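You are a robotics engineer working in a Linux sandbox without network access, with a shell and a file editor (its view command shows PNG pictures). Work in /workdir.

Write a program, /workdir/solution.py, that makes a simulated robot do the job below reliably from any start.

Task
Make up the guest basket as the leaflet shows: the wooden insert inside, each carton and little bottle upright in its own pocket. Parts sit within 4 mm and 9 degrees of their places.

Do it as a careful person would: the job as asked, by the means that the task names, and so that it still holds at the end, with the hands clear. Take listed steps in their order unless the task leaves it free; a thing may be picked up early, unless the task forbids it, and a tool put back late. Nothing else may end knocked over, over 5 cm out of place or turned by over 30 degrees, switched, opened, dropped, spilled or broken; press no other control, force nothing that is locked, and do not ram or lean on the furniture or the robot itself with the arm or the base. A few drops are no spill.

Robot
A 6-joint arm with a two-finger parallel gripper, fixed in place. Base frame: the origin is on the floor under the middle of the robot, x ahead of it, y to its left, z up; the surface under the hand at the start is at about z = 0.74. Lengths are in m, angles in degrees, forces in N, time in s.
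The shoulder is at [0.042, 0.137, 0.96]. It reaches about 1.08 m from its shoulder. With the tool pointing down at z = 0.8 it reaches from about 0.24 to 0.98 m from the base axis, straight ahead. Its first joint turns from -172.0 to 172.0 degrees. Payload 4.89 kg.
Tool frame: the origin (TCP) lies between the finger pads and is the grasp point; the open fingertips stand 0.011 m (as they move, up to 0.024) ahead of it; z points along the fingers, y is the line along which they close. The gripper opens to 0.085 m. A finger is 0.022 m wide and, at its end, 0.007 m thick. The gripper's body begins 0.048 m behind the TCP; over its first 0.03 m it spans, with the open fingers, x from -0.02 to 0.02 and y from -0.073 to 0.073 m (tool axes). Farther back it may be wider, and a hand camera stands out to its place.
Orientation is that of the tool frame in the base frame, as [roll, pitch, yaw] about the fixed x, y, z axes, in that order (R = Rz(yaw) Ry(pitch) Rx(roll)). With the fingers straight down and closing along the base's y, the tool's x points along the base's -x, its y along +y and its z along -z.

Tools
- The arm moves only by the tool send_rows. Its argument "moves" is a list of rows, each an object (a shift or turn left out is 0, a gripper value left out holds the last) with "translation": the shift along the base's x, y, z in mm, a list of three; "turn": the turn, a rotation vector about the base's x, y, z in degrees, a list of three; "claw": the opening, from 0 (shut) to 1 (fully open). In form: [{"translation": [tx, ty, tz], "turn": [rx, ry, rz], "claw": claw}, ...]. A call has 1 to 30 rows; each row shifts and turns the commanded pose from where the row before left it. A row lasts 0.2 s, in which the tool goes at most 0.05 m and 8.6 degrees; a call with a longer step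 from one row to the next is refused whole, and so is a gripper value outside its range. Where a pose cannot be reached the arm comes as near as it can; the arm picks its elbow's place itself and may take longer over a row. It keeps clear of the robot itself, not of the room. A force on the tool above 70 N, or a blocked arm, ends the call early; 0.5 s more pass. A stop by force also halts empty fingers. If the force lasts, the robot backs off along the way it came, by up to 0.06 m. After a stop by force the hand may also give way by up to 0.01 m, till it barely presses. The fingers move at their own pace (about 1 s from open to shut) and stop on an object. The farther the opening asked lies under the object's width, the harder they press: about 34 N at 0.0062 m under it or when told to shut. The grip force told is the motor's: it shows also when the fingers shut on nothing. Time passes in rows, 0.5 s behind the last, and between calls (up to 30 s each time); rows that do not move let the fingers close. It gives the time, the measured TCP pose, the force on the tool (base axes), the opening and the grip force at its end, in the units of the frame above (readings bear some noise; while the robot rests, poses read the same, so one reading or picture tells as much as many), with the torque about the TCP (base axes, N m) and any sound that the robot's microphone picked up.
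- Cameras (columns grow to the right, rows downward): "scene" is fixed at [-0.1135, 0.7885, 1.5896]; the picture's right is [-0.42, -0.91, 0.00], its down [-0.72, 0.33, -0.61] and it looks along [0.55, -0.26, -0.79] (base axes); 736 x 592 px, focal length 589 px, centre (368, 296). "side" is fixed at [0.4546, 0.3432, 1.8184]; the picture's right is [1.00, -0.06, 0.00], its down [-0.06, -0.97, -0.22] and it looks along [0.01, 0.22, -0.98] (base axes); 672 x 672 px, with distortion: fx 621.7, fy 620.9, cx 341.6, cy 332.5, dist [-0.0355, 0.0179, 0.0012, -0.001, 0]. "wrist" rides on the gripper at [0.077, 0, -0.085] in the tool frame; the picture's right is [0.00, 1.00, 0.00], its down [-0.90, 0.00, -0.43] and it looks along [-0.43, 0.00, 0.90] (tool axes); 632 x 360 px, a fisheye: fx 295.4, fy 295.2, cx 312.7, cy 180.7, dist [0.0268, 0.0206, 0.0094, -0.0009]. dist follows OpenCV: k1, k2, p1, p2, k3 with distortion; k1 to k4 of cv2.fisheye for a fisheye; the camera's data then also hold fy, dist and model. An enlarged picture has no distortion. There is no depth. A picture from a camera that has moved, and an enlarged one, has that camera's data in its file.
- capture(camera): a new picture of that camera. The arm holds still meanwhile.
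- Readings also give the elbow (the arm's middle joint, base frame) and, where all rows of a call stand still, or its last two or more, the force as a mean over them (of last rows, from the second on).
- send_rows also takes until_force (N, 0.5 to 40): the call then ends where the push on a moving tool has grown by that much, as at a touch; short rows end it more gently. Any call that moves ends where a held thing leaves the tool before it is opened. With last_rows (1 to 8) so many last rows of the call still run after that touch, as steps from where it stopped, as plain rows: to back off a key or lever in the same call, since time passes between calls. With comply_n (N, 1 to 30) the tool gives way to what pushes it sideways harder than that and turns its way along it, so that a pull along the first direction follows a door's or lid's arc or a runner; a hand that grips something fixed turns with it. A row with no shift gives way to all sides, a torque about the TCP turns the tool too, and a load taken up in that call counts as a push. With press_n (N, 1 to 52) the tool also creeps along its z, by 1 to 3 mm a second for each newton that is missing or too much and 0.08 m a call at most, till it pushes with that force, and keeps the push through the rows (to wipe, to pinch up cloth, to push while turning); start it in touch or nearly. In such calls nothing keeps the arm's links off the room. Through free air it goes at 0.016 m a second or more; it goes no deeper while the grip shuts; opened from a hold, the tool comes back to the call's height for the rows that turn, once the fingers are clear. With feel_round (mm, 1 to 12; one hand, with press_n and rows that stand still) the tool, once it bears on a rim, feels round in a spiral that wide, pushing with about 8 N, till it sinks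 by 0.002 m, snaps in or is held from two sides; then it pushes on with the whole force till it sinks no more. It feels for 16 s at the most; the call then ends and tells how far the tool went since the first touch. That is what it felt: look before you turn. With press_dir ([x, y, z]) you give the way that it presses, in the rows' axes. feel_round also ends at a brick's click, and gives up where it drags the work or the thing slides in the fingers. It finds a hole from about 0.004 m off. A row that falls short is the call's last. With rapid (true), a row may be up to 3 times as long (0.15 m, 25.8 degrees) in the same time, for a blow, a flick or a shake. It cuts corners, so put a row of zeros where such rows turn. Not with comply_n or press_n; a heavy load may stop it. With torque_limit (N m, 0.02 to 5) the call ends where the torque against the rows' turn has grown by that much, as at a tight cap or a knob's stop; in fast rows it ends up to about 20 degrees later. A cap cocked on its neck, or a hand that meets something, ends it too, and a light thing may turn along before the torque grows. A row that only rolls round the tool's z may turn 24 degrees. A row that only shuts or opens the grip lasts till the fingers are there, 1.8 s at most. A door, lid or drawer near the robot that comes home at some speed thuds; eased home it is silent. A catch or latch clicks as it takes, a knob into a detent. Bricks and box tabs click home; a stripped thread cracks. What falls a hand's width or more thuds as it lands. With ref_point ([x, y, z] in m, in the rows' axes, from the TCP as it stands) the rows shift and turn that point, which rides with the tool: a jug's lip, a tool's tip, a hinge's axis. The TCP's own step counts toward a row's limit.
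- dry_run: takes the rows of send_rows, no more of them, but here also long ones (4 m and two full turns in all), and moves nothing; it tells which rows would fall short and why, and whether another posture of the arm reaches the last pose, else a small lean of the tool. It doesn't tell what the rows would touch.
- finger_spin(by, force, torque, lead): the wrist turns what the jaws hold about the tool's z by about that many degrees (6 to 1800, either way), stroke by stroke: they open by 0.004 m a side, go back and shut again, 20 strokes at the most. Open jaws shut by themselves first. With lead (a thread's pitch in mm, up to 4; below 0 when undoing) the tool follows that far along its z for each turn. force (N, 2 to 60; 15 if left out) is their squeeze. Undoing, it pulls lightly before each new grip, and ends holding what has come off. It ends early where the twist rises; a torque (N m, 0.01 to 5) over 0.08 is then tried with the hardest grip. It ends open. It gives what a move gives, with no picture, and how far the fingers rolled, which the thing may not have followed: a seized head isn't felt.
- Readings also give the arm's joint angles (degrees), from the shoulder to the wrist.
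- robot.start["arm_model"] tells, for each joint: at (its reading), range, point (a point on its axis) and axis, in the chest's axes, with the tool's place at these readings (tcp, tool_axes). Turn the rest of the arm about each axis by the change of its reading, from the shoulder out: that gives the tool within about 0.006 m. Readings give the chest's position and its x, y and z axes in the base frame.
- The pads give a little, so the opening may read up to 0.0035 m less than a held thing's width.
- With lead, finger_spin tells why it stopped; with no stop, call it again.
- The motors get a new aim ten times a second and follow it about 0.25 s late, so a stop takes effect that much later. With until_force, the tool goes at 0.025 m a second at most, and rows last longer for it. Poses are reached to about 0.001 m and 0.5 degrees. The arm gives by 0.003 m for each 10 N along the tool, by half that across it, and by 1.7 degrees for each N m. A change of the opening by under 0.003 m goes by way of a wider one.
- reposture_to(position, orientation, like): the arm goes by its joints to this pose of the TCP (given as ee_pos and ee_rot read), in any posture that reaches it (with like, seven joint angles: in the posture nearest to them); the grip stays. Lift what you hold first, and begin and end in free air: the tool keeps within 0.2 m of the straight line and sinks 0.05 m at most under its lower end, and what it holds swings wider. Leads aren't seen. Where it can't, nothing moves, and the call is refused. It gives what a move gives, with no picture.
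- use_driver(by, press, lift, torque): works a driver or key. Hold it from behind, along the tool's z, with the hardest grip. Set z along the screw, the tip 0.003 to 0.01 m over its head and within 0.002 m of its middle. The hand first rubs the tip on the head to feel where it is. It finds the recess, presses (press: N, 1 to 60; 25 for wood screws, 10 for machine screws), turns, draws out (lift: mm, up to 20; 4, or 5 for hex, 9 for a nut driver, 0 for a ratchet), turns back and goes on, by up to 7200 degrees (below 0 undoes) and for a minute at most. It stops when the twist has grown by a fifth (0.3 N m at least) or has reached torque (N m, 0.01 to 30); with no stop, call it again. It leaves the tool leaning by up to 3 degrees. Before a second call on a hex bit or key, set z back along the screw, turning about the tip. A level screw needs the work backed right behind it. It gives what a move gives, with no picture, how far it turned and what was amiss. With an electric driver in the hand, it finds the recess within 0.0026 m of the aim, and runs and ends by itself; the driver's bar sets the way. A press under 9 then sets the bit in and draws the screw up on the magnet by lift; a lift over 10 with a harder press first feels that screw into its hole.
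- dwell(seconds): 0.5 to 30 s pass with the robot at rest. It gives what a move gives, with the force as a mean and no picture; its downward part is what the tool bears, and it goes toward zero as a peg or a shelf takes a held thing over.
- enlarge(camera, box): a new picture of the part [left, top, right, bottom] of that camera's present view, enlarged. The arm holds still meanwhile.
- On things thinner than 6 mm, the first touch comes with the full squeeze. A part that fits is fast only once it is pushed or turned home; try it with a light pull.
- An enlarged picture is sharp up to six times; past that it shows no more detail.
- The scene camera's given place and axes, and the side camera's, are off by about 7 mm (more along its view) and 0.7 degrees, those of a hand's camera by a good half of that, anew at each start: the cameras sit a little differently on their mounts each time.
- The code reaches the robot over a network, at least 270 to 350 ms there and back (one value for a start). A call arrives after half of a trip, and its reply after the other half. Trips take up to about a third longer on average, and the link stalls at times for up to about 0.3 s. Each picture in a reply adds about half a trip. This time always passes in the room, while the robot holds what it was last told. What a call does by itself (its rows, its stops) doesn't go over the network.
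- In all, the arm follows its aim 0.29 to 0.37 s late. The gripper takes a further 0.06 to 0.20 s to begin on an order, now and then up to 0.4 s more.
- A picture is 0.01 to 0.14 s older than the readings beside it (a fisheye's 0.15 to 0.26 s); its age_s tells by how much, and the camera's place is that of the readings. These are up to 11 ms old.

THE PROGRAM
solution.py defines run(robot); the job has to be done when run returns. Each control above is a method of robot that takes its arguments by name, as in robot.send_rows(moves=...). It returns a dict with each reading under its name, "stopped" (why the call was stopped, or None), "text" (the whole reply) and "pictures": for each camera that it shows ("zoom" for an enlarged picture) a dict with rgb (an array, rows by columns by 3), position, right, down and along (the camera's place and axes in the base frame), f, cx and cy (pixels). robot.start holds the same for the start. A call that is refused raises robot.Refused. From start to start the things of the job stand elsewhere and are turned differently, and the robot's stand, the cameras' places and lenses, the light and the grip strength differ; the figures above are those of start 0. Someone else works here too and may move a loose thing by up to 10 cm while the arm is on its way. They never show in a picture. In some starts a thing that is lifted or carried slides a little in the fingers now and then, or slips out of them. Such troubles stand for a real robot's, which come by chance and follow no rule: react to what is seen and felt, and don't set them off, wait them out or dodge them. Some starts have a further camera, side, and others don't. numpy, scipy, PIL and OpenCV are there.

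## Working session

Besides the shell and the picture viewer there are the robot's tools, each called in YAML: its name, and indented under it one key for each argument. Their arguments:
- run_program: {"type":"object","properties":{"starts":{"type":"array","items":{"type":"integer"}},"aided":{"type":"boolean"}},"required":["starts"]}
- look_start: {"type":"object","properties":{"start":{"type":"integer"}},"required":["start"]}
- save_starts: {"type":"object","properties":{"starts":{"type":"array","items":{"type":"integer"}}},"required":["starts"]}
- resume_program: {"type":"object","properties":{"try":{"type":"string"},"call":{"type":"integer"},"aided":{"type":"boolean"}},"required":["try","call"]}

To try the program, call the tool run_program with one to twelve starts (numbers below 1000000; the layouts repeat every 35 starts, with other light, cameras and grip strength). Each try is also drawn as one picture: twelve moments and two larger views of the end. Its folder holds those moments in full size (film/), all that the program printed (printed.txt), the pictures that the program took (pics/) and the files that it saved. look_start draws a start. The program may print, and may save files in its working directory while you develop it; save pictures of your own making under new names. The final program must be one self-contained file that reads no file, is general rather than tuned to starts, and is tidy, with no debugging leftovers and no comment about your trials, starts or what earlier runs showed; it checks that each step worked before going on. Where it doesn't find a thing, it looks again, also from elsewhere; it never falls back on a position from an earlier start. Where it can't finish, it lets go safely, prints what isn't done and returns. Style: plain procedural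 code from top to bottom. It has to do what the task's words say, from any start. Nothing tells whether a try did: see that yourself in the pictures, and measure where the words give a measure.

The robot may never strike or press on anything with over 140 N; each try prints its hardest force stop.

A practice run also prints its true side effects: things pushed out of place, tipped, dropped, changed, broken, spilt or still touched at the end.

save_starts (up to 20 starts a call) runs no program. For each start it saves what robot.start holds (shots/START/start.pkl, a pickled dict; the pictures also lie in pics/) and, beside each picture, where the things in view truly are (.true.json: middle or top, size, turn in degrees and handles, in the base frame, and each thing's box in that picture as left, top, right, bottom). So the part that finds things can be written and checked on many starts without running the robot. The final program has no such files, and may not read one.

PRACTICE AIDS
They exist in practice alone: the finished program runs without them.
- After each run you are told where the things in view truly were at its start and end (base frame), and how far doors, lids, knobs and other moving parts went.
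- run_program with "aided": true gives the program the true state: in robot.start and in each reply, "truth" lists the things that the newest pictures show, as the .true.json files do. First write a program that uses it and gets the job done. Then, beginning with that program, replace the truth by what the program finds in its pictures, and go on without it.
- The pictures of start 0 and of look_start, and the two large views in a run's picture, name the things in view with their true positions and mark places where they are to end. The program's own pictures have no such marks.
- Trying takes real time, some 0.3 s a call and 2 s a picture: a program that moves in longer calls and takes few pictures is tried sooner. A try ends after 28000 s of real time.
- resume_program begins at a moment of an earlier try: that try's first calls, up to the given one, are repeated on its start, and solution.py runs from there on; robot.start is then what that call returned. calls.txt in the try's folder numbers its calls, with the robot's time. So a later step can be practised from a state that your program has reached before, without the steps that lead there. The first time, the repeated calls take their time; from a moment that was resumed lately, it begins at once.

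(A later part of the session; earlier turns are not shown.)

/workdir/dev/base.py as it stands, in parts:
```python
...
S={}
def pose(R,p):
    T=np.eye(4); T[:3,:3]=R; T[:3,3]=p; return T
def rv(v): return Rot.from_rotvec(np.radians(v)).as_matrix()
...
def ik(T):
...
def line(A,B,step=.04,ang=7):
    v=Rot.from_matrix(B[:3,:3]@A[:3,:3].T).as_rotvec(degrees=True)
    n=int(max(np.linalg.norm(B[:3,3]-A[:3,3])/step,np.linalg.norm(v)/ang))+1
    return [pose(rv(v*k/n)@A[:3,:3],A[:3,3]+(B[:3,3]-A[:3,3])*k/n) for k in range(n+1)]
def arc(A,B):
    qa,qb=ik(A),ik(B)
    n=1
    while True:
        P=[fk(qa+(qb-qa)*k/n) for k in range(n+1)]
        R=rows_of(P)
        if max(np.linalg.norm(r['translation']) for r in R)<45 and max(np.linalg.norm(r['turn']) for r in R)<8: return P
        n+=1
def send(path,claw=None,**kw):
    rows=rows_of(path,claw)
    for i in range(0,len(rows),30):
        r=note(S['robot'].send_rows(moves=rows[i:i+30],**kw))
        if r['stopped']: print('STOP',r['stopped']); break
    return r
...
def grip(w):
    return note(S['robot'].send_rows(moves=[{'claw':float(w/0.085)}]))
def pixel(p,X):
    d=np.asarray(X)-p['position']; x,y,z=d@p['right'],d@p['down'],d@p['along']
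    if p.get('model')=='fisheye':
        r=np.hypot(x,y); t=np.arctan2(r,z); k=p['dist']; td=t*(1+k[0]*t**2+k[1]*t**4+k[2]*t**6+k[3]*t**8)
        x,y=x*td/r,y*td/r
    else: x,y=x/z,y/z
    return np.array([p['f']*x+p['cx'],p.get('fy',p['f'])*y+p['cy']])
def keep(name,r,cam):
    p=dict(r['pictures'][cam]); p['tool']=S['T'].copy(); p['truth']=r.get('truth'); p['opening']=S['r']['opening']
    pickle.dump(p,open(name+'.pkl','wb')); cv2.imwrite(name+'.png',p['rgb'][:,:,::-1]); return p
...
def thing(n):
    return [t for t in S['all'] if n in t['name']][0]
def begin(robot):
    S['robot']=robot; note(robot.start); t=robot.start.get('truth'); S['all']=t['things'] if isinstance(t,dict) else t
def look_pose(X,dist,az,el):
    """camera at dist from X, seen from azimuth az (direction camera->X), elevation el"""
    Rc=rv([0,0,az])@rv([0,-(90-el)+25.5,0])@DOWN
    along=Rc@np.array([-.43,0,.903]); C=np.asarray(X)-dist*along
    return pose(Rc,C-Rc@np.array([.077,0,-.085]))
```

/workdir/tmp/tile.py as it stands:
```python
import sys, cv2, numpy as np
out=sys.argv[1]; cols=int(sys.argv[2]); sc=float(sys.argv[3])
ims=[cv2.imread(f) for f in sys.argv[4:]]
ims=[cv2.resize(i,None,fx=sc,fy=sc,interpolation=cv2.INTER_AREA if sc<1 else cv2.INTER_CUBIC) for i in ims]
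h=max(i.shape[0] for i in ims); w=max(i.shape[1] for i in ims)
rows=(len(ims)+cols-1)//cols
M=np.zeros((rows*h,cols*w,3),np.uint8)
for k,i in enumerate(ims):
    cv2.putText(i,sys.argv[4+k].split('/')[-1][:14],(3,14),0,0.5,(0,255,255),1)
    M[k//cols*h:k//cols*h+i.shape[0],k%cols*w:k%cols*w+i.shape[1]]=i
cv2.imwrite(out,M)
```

View /workdir/tmp/a.jpg

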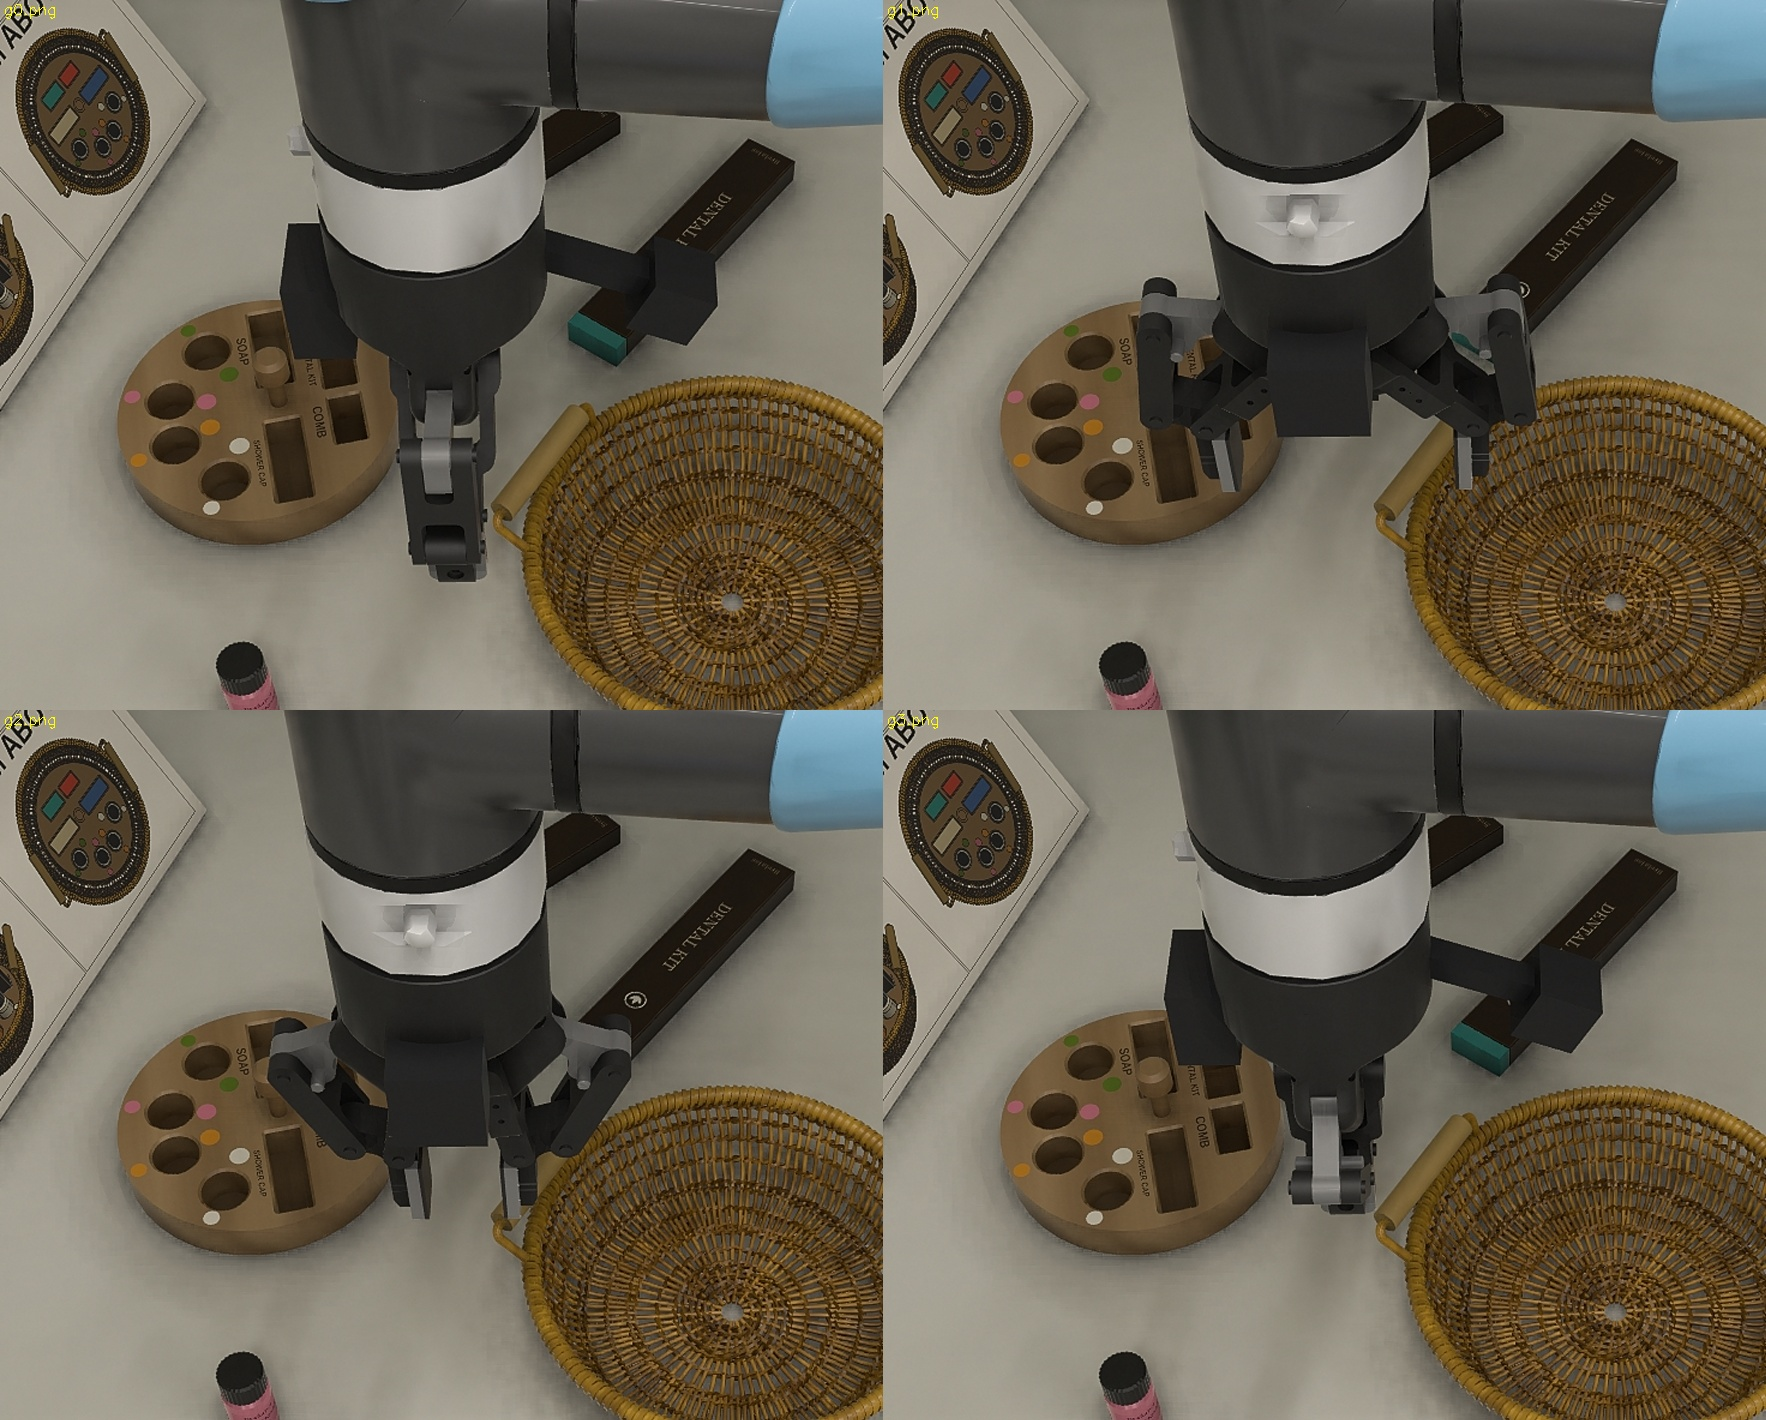

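View /workdir/tmp/b.jpg

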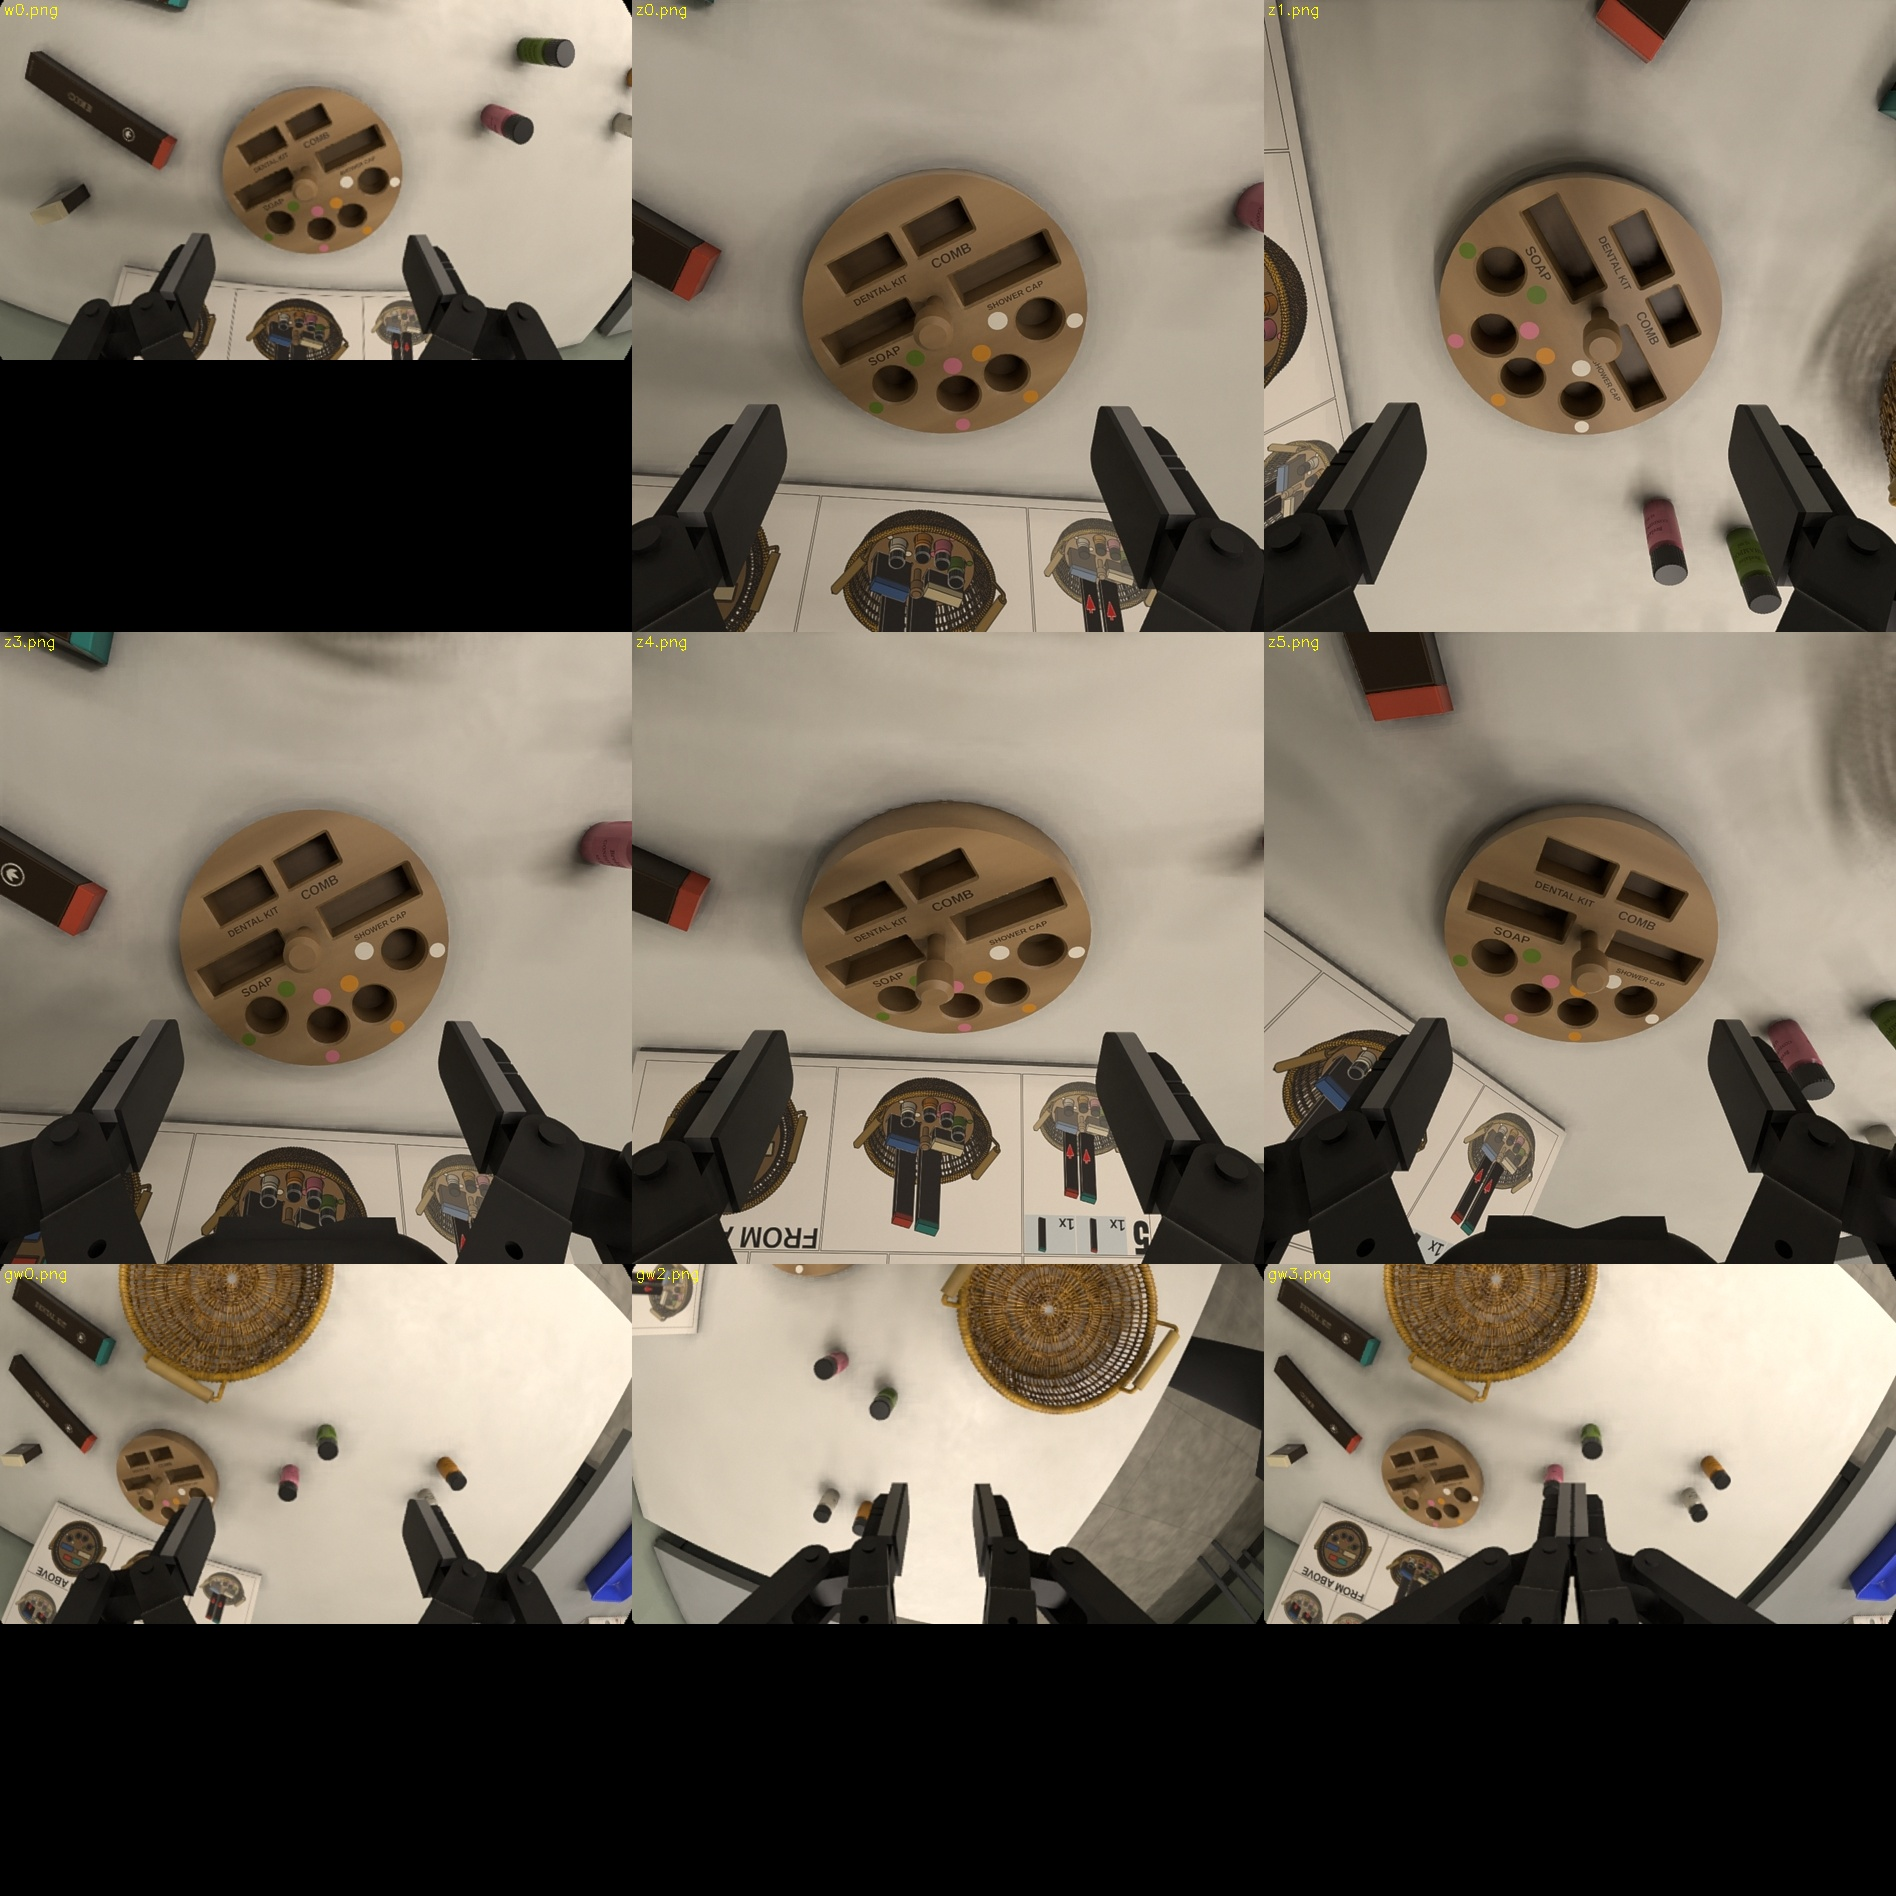

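```bash
cd /workdir; cat > tmp/ba.py <<'E'
import sys; sys.path.insert(0,'dev')
from base import *
from scipy.optimize import least_squares
V=[pickle.load(open(f'runs/007_start0/z{k}.pkl','rb')) for k in range(9)]
def camT(p): return pose(np.c_[p['right'],p['down'],p['along']],p['position'])
def proj(C,p,X):
    d=(X-C[:3,3])@C[:3,:3]; return np.c_[p['f']*d[:,0]/d[:,2]+p['cx'],p['f']*d[:,1]/d[:,2]+p['cy']]
Ti=pose(rv([0,0,168]),[.551,.697,.74])
def rect(p,C,Ti,z,s=4,half=.09):
    g=(np.arange(int(2*half*1000*s))+.5)/s/1000-half; X,Y=np.meshgrid(g,-g)
    P=np.c_[X.ravel(),Y.ravel(),np.full(X.size,z)]@Ti[:3,:3].T+Ti[:3,3]
    u=proj(C,p,P).reshape(len(g),len(g),2).astype(np.float32)
    return cv2.remap(p['rgb'],u[...,0],u[...,1],cv2.INTER_CUBIC)
if __name__=='__main__':
    for p in V: print(p['f'],p['cx'],p['cy'])
    ims=[rect(p,camT(p),Ti,.025,3)[:,:,::-1] for p in V[:6]]
    cv2.imwrite('tmp/a.jpg',np.vstack([np.hstack(ims[:3]),np.hstack(ims[3:])]))
E
python3 tmp/ba.py
```

```text
454.7 312.9 318.1
451.5 319.6 317.2
453.5 316.4 316.2
380.6 316.2 315.3
452.9 318.5 312.4
381.5 321.4 313.5
380.5 314.1 316.2
375.2 314.2 317.0
381.3 321.4 317.9
```

View /workdir/tmp/a.jpg

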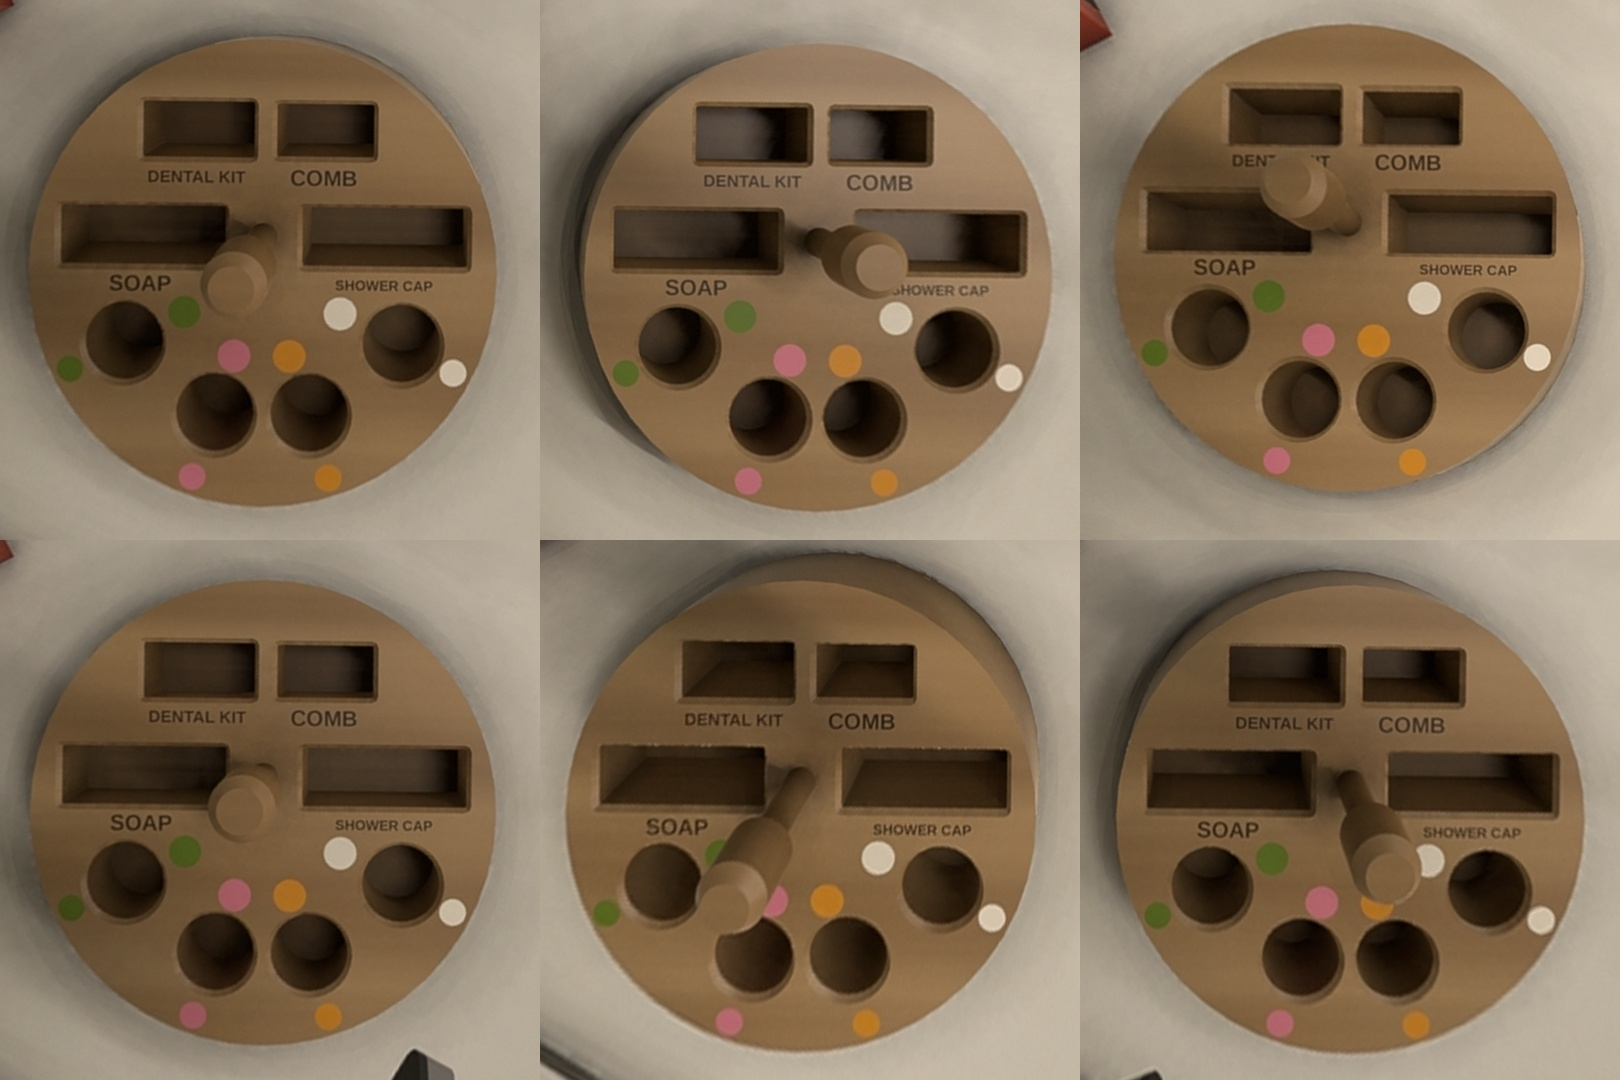

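```bash
cd /workdir; cat > tmp/ba2.py <<'E'
import sys; sys.path.insert(0,'tmp')
from ba import *
D0=np.array([[-26.2,-13.5],[-64.5,-32.5],[-9.4,-28.2],[-23,-68.5],[9.4,-28.2],[23,-68.5],[26.2,-13.5],[64.5,-32.5]])/1000
RAD=[.0055,.0045]*4
obs=[]
for vi,p in enumerate(V):
    C=camT(p); s=8; im=rect(p,C,Ti,.025,s).astype(np.float32)
    lab=cv2.cvtColor(im/255,cv2.COLOR_RGB2Lab)
    for k,(d,r) in enumerate(zip(D0,RAD)):
        c=np.array([(d[0]+.09)*1000*s,(.09-d[1])*1000*s]); h=14*s
        x0,y0=int(c[0]-h),int(c[1]-h); sub=lab[max(y0,0):y0+2*h,max(x0,0):x0+2*h]; x0=max(x0,0); y0=max(y0,0)
        L,a,b=sub[...,0],sub[...,1],sub[...,2]
        m=[a<-6,(a>19)&(b<14),(b>36),(L>66)&(b<16)][k//2]
        n,lb,st,ce=cv2.connectedComponentsWithStats(m.astype(np.uint8))
        best=None
        for j in range(1,n):
            A=st[j,4]/(np.pi*(r*1000*s)**2)
            if .85<A<1.2: best=j
        if best is None: continue
        q=ce[best]+[x0,y0]; X=np.array([(q[0]+.5)/s/1000-.09,.09-(q[1]+.5)/s/1000,.025])
        obs.append((vi,k,proj(C,p,(Ti[:3,:3]@X+Ti[:3,3])[None])[0]))
print(len(obs))
def dT(v): return pose(Rot.from_rotvec(v[:3]).as_matrix(),v[3:6])
X0=np.linalg.inv(V[0]['tool'])@camT(V[0]); u,_,vt=np.linalg.svd(X0[:3,:3]); X0[:3,:3]=u@vt
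for mode in ['cam','tool','mix']:
  for free in (0,1):
    def cams(x):
        out=[]
        for p in V:
            C=camT(p); u,_,vt=np.linalg.svd(C[:3,:3]); C[:3,:3]=u@vt
            if mode=='tool': C=p['tool']@X0
            if mode=='mix': C[:3,3]=p['tool'][:3,3]+C[:3,:3]@np.linalg.inv(X0)[:3,3]*-1
            out.append(C@dT(x[:6]))
        return out
    def res(x):
        Cs=cams(x); P=np.c_[x[6:22].reshape(8,2),np.full(8,x[22])]@Ti[:3,:3].T+Ti[:3,3]
        out=[]
        for vi,k,u in obs:
            p=dict(V[vi])
            if free: p['f']*=1+x[23]
            out.append(proj(Cs[vi],p,P[k][None])[0]-u)
        return np.r_[np.concatenate(out),x[23]*1e-3]
    r=least_squares(res,np.r_[np.zeros(6),D0.ravel(),.025,0],x_scale=.001,loss='soft_l1',f_scale=.5)
    x=r.x; print(mode,free,'rms',np.sqrt(np.mean(r.fun**2)),'rot',np.degrees(x[:3]),'t',x[3:6]*1000,'z',x[22],'f',x[23])
    if not free:
        print((x[6:22].reshape(8,2)*1000).round(2).tolist())
        for vi in range(9): print('  ',vi,r.fun[:-1].reshape(-1,2)[[o[0]==vi for o in obs]].mean(0),end='')
        print()
E
python3 tmp/ba2.py
```

```text
56
cam 0 rms 3.6238194082280257 rot [-0.0663 -0.0156 -0.0402] t [ 2.2036 -2.7531 -8.6319] z 0.026367092567573584 f 0.0
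[[-25.86, -12.48], [-64.94, -31.83], [-8.91, -27.39], [-23.14, -68.65], [10.06, -27.62], [23.33, -69.1], [27.36, -13.08], [65.93, -33.36]]
   0 [-0.0664  0.1342]   1 [ 0.001  -0.1794]   2 [-1.2289  5.4437]   3 [-0.1994 -0.1305]   4 [ 0.0959 -0.1283]   5 [0.227  0.2859]   6 [ 0.0967 -0.1352]   7 [ 0.1026 -0.1761]   8 [-0.1169  0.3057]
cam 1 rms 3.6234441329880864 rot [-0.0653 -0.0158 -0.0399] t [ 2.2052 -2.75   -8.639 ] z 0.026369030349009556 f -0.0003647003556934963
tool 0 rms 3.590600828590628 rot [ 0.0834 -0.1154  0.3234] t [  2.1554  -0.7241 -11.0112] z 0.026420753520375595 f 0.0
[[-27.12, -13.23], [-66.58, -32.55], [-10.01, -28.4], [-24.62, -69.96], [9.05, -28.73], [22.27, -70.76], [26.68, -14.16], [65.63, -34.93]]
   0 [ 0.1389 -0.4573]   1 [-0.1488  0.113 ]   2 [-1.269  5.298]   3 [0.1001 0.2319]   4 [0.1531 0.2891]   5 [-0.2061 -0.0762]   6 [ 0.0361 -0.0528]   7 [-0.0965  0.1374]   8 [ 0.179  -0.4061]
tool 1 rms 3.5775965260928566 rot [ 0.122  -0.1241  0.3156] t [  2.2206  -0.6137 -11.1251] z 0.026460165460450085 f -0.013827441536744912
mix 0 rms 3.594973451710451 rot [ 0.1223 -0.0382  0.2208] t [ 1.8095 -0.4746 -9.9277] z 0.02669865311181272 f 0.0
[[-26.93, -13.26], [-66.2, -32.56], [-9.9, -28.33], [-24.35, -69.69], [9.07, -28.63], [22.27, -70.43], [26.57, -14.09], [65.33, -34.69]]
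   0 [ 0.151  -0.2842]   1 [-0.1353  0.0127]   2 [-1.3476  5.2773]   3 [0.0877 0.2664]   4 [0.1679 0.152 ]   5 [-0.0176  0.0089]   6 [-0.0919 -0.0124]   7 [0.0042 0.0597]   8 [ 0.0853 -0.2655]
mix 1 rms 3.5829426292035755 rot [ 0.1561 -0.0465  0.2159] t [  1.8705  -0.3741 -10.0526] z 0.026749045414810272 f -0.012543409085795997
```

```bash
cd /workdir; cat >> dev/base.py <<'E'
def zoomsq(name,cam,p,X,rad):
    u=pixel(p,X); h=rad/np.linalg.norm(np.asarray(X)-p['position'])*p['f']
    box=[int(u[0]-h),int(u[1]-h),int(u[0]+h),int(u[1]+h)]
    try: r=S['robot'].enlarge(camera=cam,box=box)
    except Exception as e: print('refused',box,e); return None
    return keep(name,r,'zoom')
E
cat > dev/t1.py <<'E'
def run(robot):
    begin(robot)
    sc=robot.start['pictures']['scene']; sd=robot.start['pictures']['side']
    C=S['T'].copy()
    def go(T):
        nonlocal C
        if ik(T) is None: print('unreachable'); return False
        U=C.copy(); U[2,3]=max(U[2,3],.97); V=T.copy(); V[2,3]=max(V[2,3],.97)
        if ik(U) is None: U=C
        if ik(V) is None: V=T
        send(line(C,U)[:-1]+arc(U,V)+line(V,T)[1:]+[T]); C=T; return True
    P=np.array([.30,.55,1.08]); v=P-sc['position']; v/=np.linalg.norm(v); z=np.array([0,0,-1.])+v[2]*v; z/=np.linalg.norm(z)
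    k=0
    for x,ws in [(v,[.085,.036,.018]),(np.cross(v,z),[.018])]:
        go(pose(np.c_[x,np.cross(z,x),z],P))
        for w in ws:
            grip(w); zoomsq(f'g{k}','scene',sc,P-.06*z,.12); zoomsq(f'h{k}','scene',sc,P-.01*z,.06); k+=1
    grip(.085)
    k=0
    def views(name,X,L):
        for j,(az,el,d,rad) in enumerate(L):
            if go(look_pose(X,d,az,el)):
                zoomsq(f'{name}{j}','wrist',robot.start['pictures']['wrist']|{'position':np.zeros(3),'right':np.eye(3)[0],'down':np.eye(3)[1],'along':np.eye(3)[2]},[0,0,d],rad)
    ins=np.array(thing('insert')['centre']); ins[2]=0.765
    views('i',ins,[(50,65,.19,.085),(50,60,.45,.095),(140,65,.19,.085),(140,70,.35,.095),(-40,65,.19,.085),(-40,55,.35,.095),(50,35,.25,.085),(-100,70,.2,.085)])
    b=np.array(thing('basket')['centre']); b[2]=.77
    views('k',b,[(42,88,.3,.125),(132,88,.3,.125),(132,30,.35,.135),(-48,40,.3,.135),(42,60,.3,.135)])
    b=np.array(thing('shampoo')['centre'])
    views('b',b,[(130,25,.3,.04),(70,65,.18,.04),(-20,45,.2,.04)])
    b=np.array(thing('shower')['centre'])
    views('s',b,[(54,35,.25,.06),(-80,50,.22,.06)])
    b=np.array(thing('dental')['centre'])
    views('d',b,[(28,65,.25,.11),(118,50,.25,.11)])
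    views('l',[.743,.855,.873],[(46,45,.5,.27),(76,35,.5,.27)])
    print(robot.capture(camera='wrist')['truth'][-1])
E
cat dev/base.py dev/t1.py > solution.py
```

```text
(no output)
```

run_program:
  starts: [0]
  aided: true

```text
start 0: the program crashed; ended at 34 s after 17 calls; force stops 0; side effects: none; picture: runs/008_start0/film.png
truly, at the start (base frame, m): guest basket middle [0.331, 0.509, 0.784], turned 42.0 degrees; wooden insert middle [0.551, 0.697, 0.773], turned 168.0 degrees; guest soap carton middle [0.795, 0.534, 0.766], turned -25.0 degrees; shower cap carton middle [0.801, 0.309, 0.776], turned 144.0 degrees; dental kit carton middle [0.566, 0.417, 0.748], turned 28.0 degrees; comb carton middle [0.671, 0.501, 0.748], turned 16.0 degrees; guest shampoo miniature middle [0.312, 0.728, 0.767], turned 72.0 degrees; guest conditioner miniature middle [0.38, 0.761, 0.767], turned 102.0 degrees; guest bath gel miniature middle [0.177, 0.841, 0.767], turned -32.0 degrees; guest lotion miniature middle [0.218, 0.881, 0.767], turned -39.0 degrees
truly, at the end (base frame, m): guest basket middle [0.331, 0.509, 0.784], turned 42.0 degrees; wooden insert middle [0.551, 0.697, 0.773], turned 168.0 degrees; guest soap carton middle [0.795, 0.534, 0.766], turned -25.0 degrees; shower cap carton middle [0.801, 0.309, 0.776], turned 144.0 degrees; dental kit carton middle [0.566, 0.417, 0.748], turned 28.0 degrees; comb carton middle [0.671, 0.501, 0.748], turned 16.0 degrees; guest shampoo miniature middle [0.312, 0.728, 0.767], turned 72.0 degrees; guest conditioner miniature middle [0.38, 0.761, 0.767], turned 102.0 degrees; guest bath gel miniature middle [0.177, 0.841, 0.767], turned -32.0 degrees; guest lotion miniature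 middle [0.218, 0.881, 0.767], turned -39.0 degrees; leaflet middle [0.743, 0.855, 0.873], turned -44.0 degrees
solution.py:67: RuntimeWarning: invalid value encountered in scalar divide
  x,y=x*td/r,y*td/r
Traceback (most recent call last):
  File "solution.py", line 118, in run
    views('i',ins,[(50,65,.19,.085),(50,60,.45,.095),(140,65,.19,.085),(140,70,.35,.095),(-40,65,.19,.085),(-40,55,.35,.095),(50,35,.25,.085),(-100,70,.2,.085)])
    ~~~~~^^^^^^^^^^^^^^^^^^^^^^^^^^^^^^^^^^^^^^^^^^^^^^^^^^^^^^^^^^^^^^^^^^^^^^^^^^^^^^^^^^^^^^^^^^^^^^^^^^^^^^^^^^^^^^^^^^^^^^^^^^^^^^^^^^^^^^^^^^^^^^^^^^^^^^^^
  File "solution.py", line 116, in views
    zoomsq(f'{name}{j}','wrist',robot.start['pictures']['wrist']|{'position':np.zeros(3),'right':np.eye(3)[0],'down':np.eye(3)[1],'along':np.eye(3)[2]},[0,0,d],rad)
    ~~~~~~^^^^^^^^^^^^^^^^^^^^^^^^^^^^^^^^^^^^^^^^^^^^^^^^^^^^^^^^^^^^^^^^^^^^^^^^^^^^^^^^^^^^^^^^^^^^^^^^^^^^^^^^^^^^^^^^^^^^^^^^^^^^^^^^^^^^^^^^^^^^^^^^^^^^^^^^^^
  File "solution.py", line 90, in zoomsq
    box=[int(u[0]-h),int(u[1]-h),int(u[0]+h),int(u[1]+h)]
         ~~~^^^^^^^^
ValueError: cannot convert float NaN to integer
```

```bash
cd /workdir; sed -i 's/r=np.hypot(x,y); t=np.arctan2/r=np.hypot(x,y)+1e-9; t=np.arctan2/' dev/base.py; python3 - <<'E'
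s=open('dev/t1.py').read()
s=s.replace("for x,ws in [(v,[.085,.036,.018]),(np.cross(v,z),[.018])]:","for x,ws in []:")
open('dev/t1.py','w').write(s)
E
cat dev/base.py dev/t1.py > solution.py
cat > tmp/grip.py <<'E'
import sys; sys.path.insert(0,'tmp')
from ba import *
ims=[]
for k in range(4):
    p=pickle.load(open(f'runs/008_start0/g{k}.pkl','rb')); T=p['tool']; s=4
    a=(np.arange(int(220*s))+.5)/s/1000-.11; b=(np.arange(int(220*s))+.5)/s/1000-.18; A,B=np.meshgrid(a,b)
    P=np.c_[0*A.ravel(),A.ravel(),B.ravel()] if k<3 else np.c_[A.ravel(),0*A.ravel(),B.ravel()]
    u=proj(camT(p),p,P@T[:3,:3].T+T[:3,3]).reshape(len(b),len(a),2).astype(np.float32)
    im=cv2.remap(p['rgb'],u[...,0],u[...,1],cv2.INTER_CUBIC)[:,:,::-1]
    im=(255*(im/255)**.6).astype(np.uint8).copy()
    for v in range(-100,101,20):
        cv2.line(im,((v+110)*s,0),((v+110)*s,880),(0,255,255) if v else (0,0,255),1); cv2.putText(im,str(v),((v+110)*s,870),0,.45,(255,0,0),1)
    for v in range(-180,41,20):
        cv2.line(im,(0,(v+180)*s),(880,(v+180)*s),(0,255,255) if v else (0,0,255),1); cv2.putText(im,str(v),(0,(v+180)*s-2),0,.45,(255,0,0),1)
    ims.append(im)
cv2.imwrite('tmp/a.jpg',np.vstack([np.hstack(ims[:2]),np.hstack(ims[2:])]))
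E
python3 tmp/grip.py
```

```text
(no output)
```

View /workdir/tmp/a.jpg

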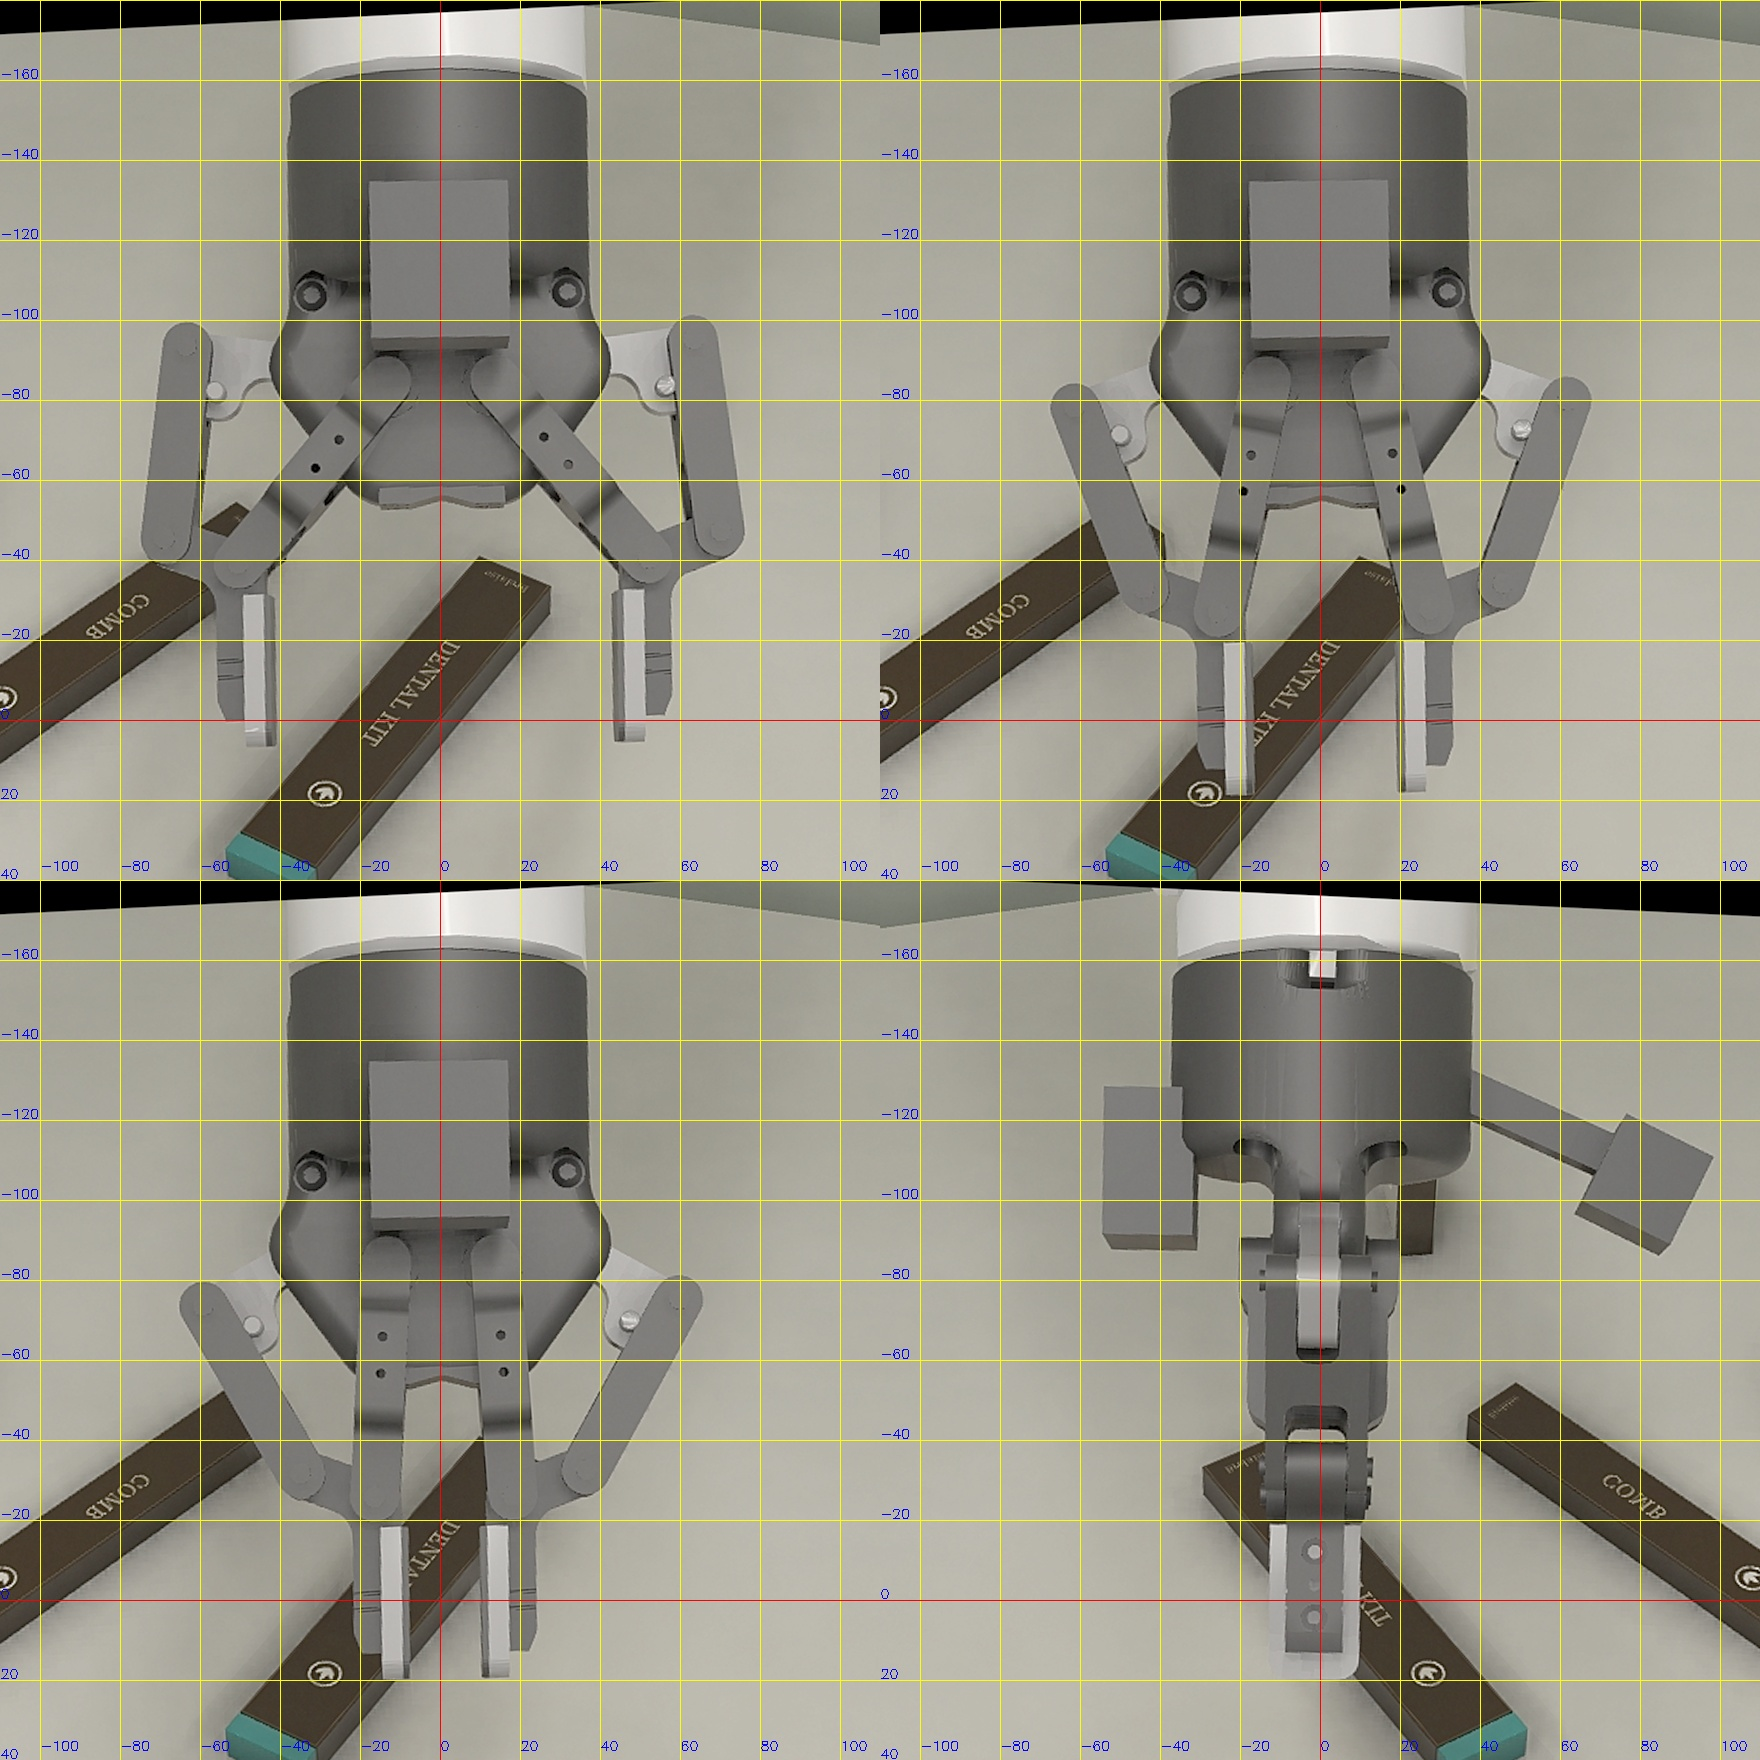

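run_program:
  starts: [0]
  aided: true

```text
start 0: the program ran to its end; ended at 117 s after 47 calls; force stops 0; side effects: none; picture: runs/009_start0/film.png
truly, at the start (base frame, m): guest basket middle [0.331, 0.509, 0.784], turned 42.0 degrees; wooden insert middle [0.551, 0.697, 0.773], turned 168.0 degrees; guest soap carton middle [0.795, 0.534, 0.766], turned -25.0 degrees; shower cap carton middle [0.801, 0.309, 0.776], turned 144.0 degrees; dental kit carton middle [0.566, 0.417, 0.748], turned 28.0 degrees; comb carton middle [0.671, 0.501, 0.748], turned 16.0 degrees; guest shampoo miniature middle [0.312, 0.728, 0.767], turned 72.0 degrees; guest conditioner miniature middle [0.38, 0.761, 0.767], turned 102.0 degrees; guest bath gel miniature middle [0.177, 0.841, 0.767], turned -32.0 degrees; guest lotion miniature middle [0.218, 0.881, 0.767], turned -39.0 degrees
truly, at the end (base frame, m): guest basket middle [0.331, 0.509, 0.784], turned 42.0 degrees; wooden insert middle [0.551, 0.697, 0.773], turned 168.0 degrees; guest soap carton middle [0.795, 0.534, 0.766], turned -25.0 degrees; shower cap carton middle [0.801, 0.309, 0.776], turned 144.0 degrees; dental kit carton middle [0.566, 0.417, 0.748], turned 28.0 degrees; comb carton middle [0.671, 0.501, 0.748], turned 16.0 degrees; guest shampoo miniature middle [0.312, 0.728, 0.767], turned 72.0 degrees; guest conditioner miniature middle [0.38, 0.761, 0.767], turned 102.0 degrees; guest bath gel miniature middle [0.177, 0.841, 0.767], turned -32.0 degrees; guest lotion miniature middle [0.218, 0.881, 0.767], turned -39.0 degrees; leaflet middle [0.743, 0.855, 0.873], turned -44.0 degrees
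{'name': 'leaflet', 'centre': [0.743, 0.855, 0.873], 'size': [0.42, 0.193, 0.265], 'yaw': -44.0, 'tilt': 0, 'foot_top_z': [0.74, 1.005]}
```

```bash
cd /workdir/runs/009_start0; ls *.png; python3 /workdir/tmp/tile.py /workdir/tmp/a.jpg 3 1 k0.png k2.png k3.png b0.png b1.png i6.png s0.png s1.png d0.png
```

```text
b0.png
b1.png
b2.png
d0.png
d1.png
film.png
i0.png
i1.png
i2.png
i3.png
i4.png
i5.png
i6.png
i7.png
k0.png
k1.png
k2.png
k3.png
k4.png
l0.png
l1.png
s0.png
s1.png
```

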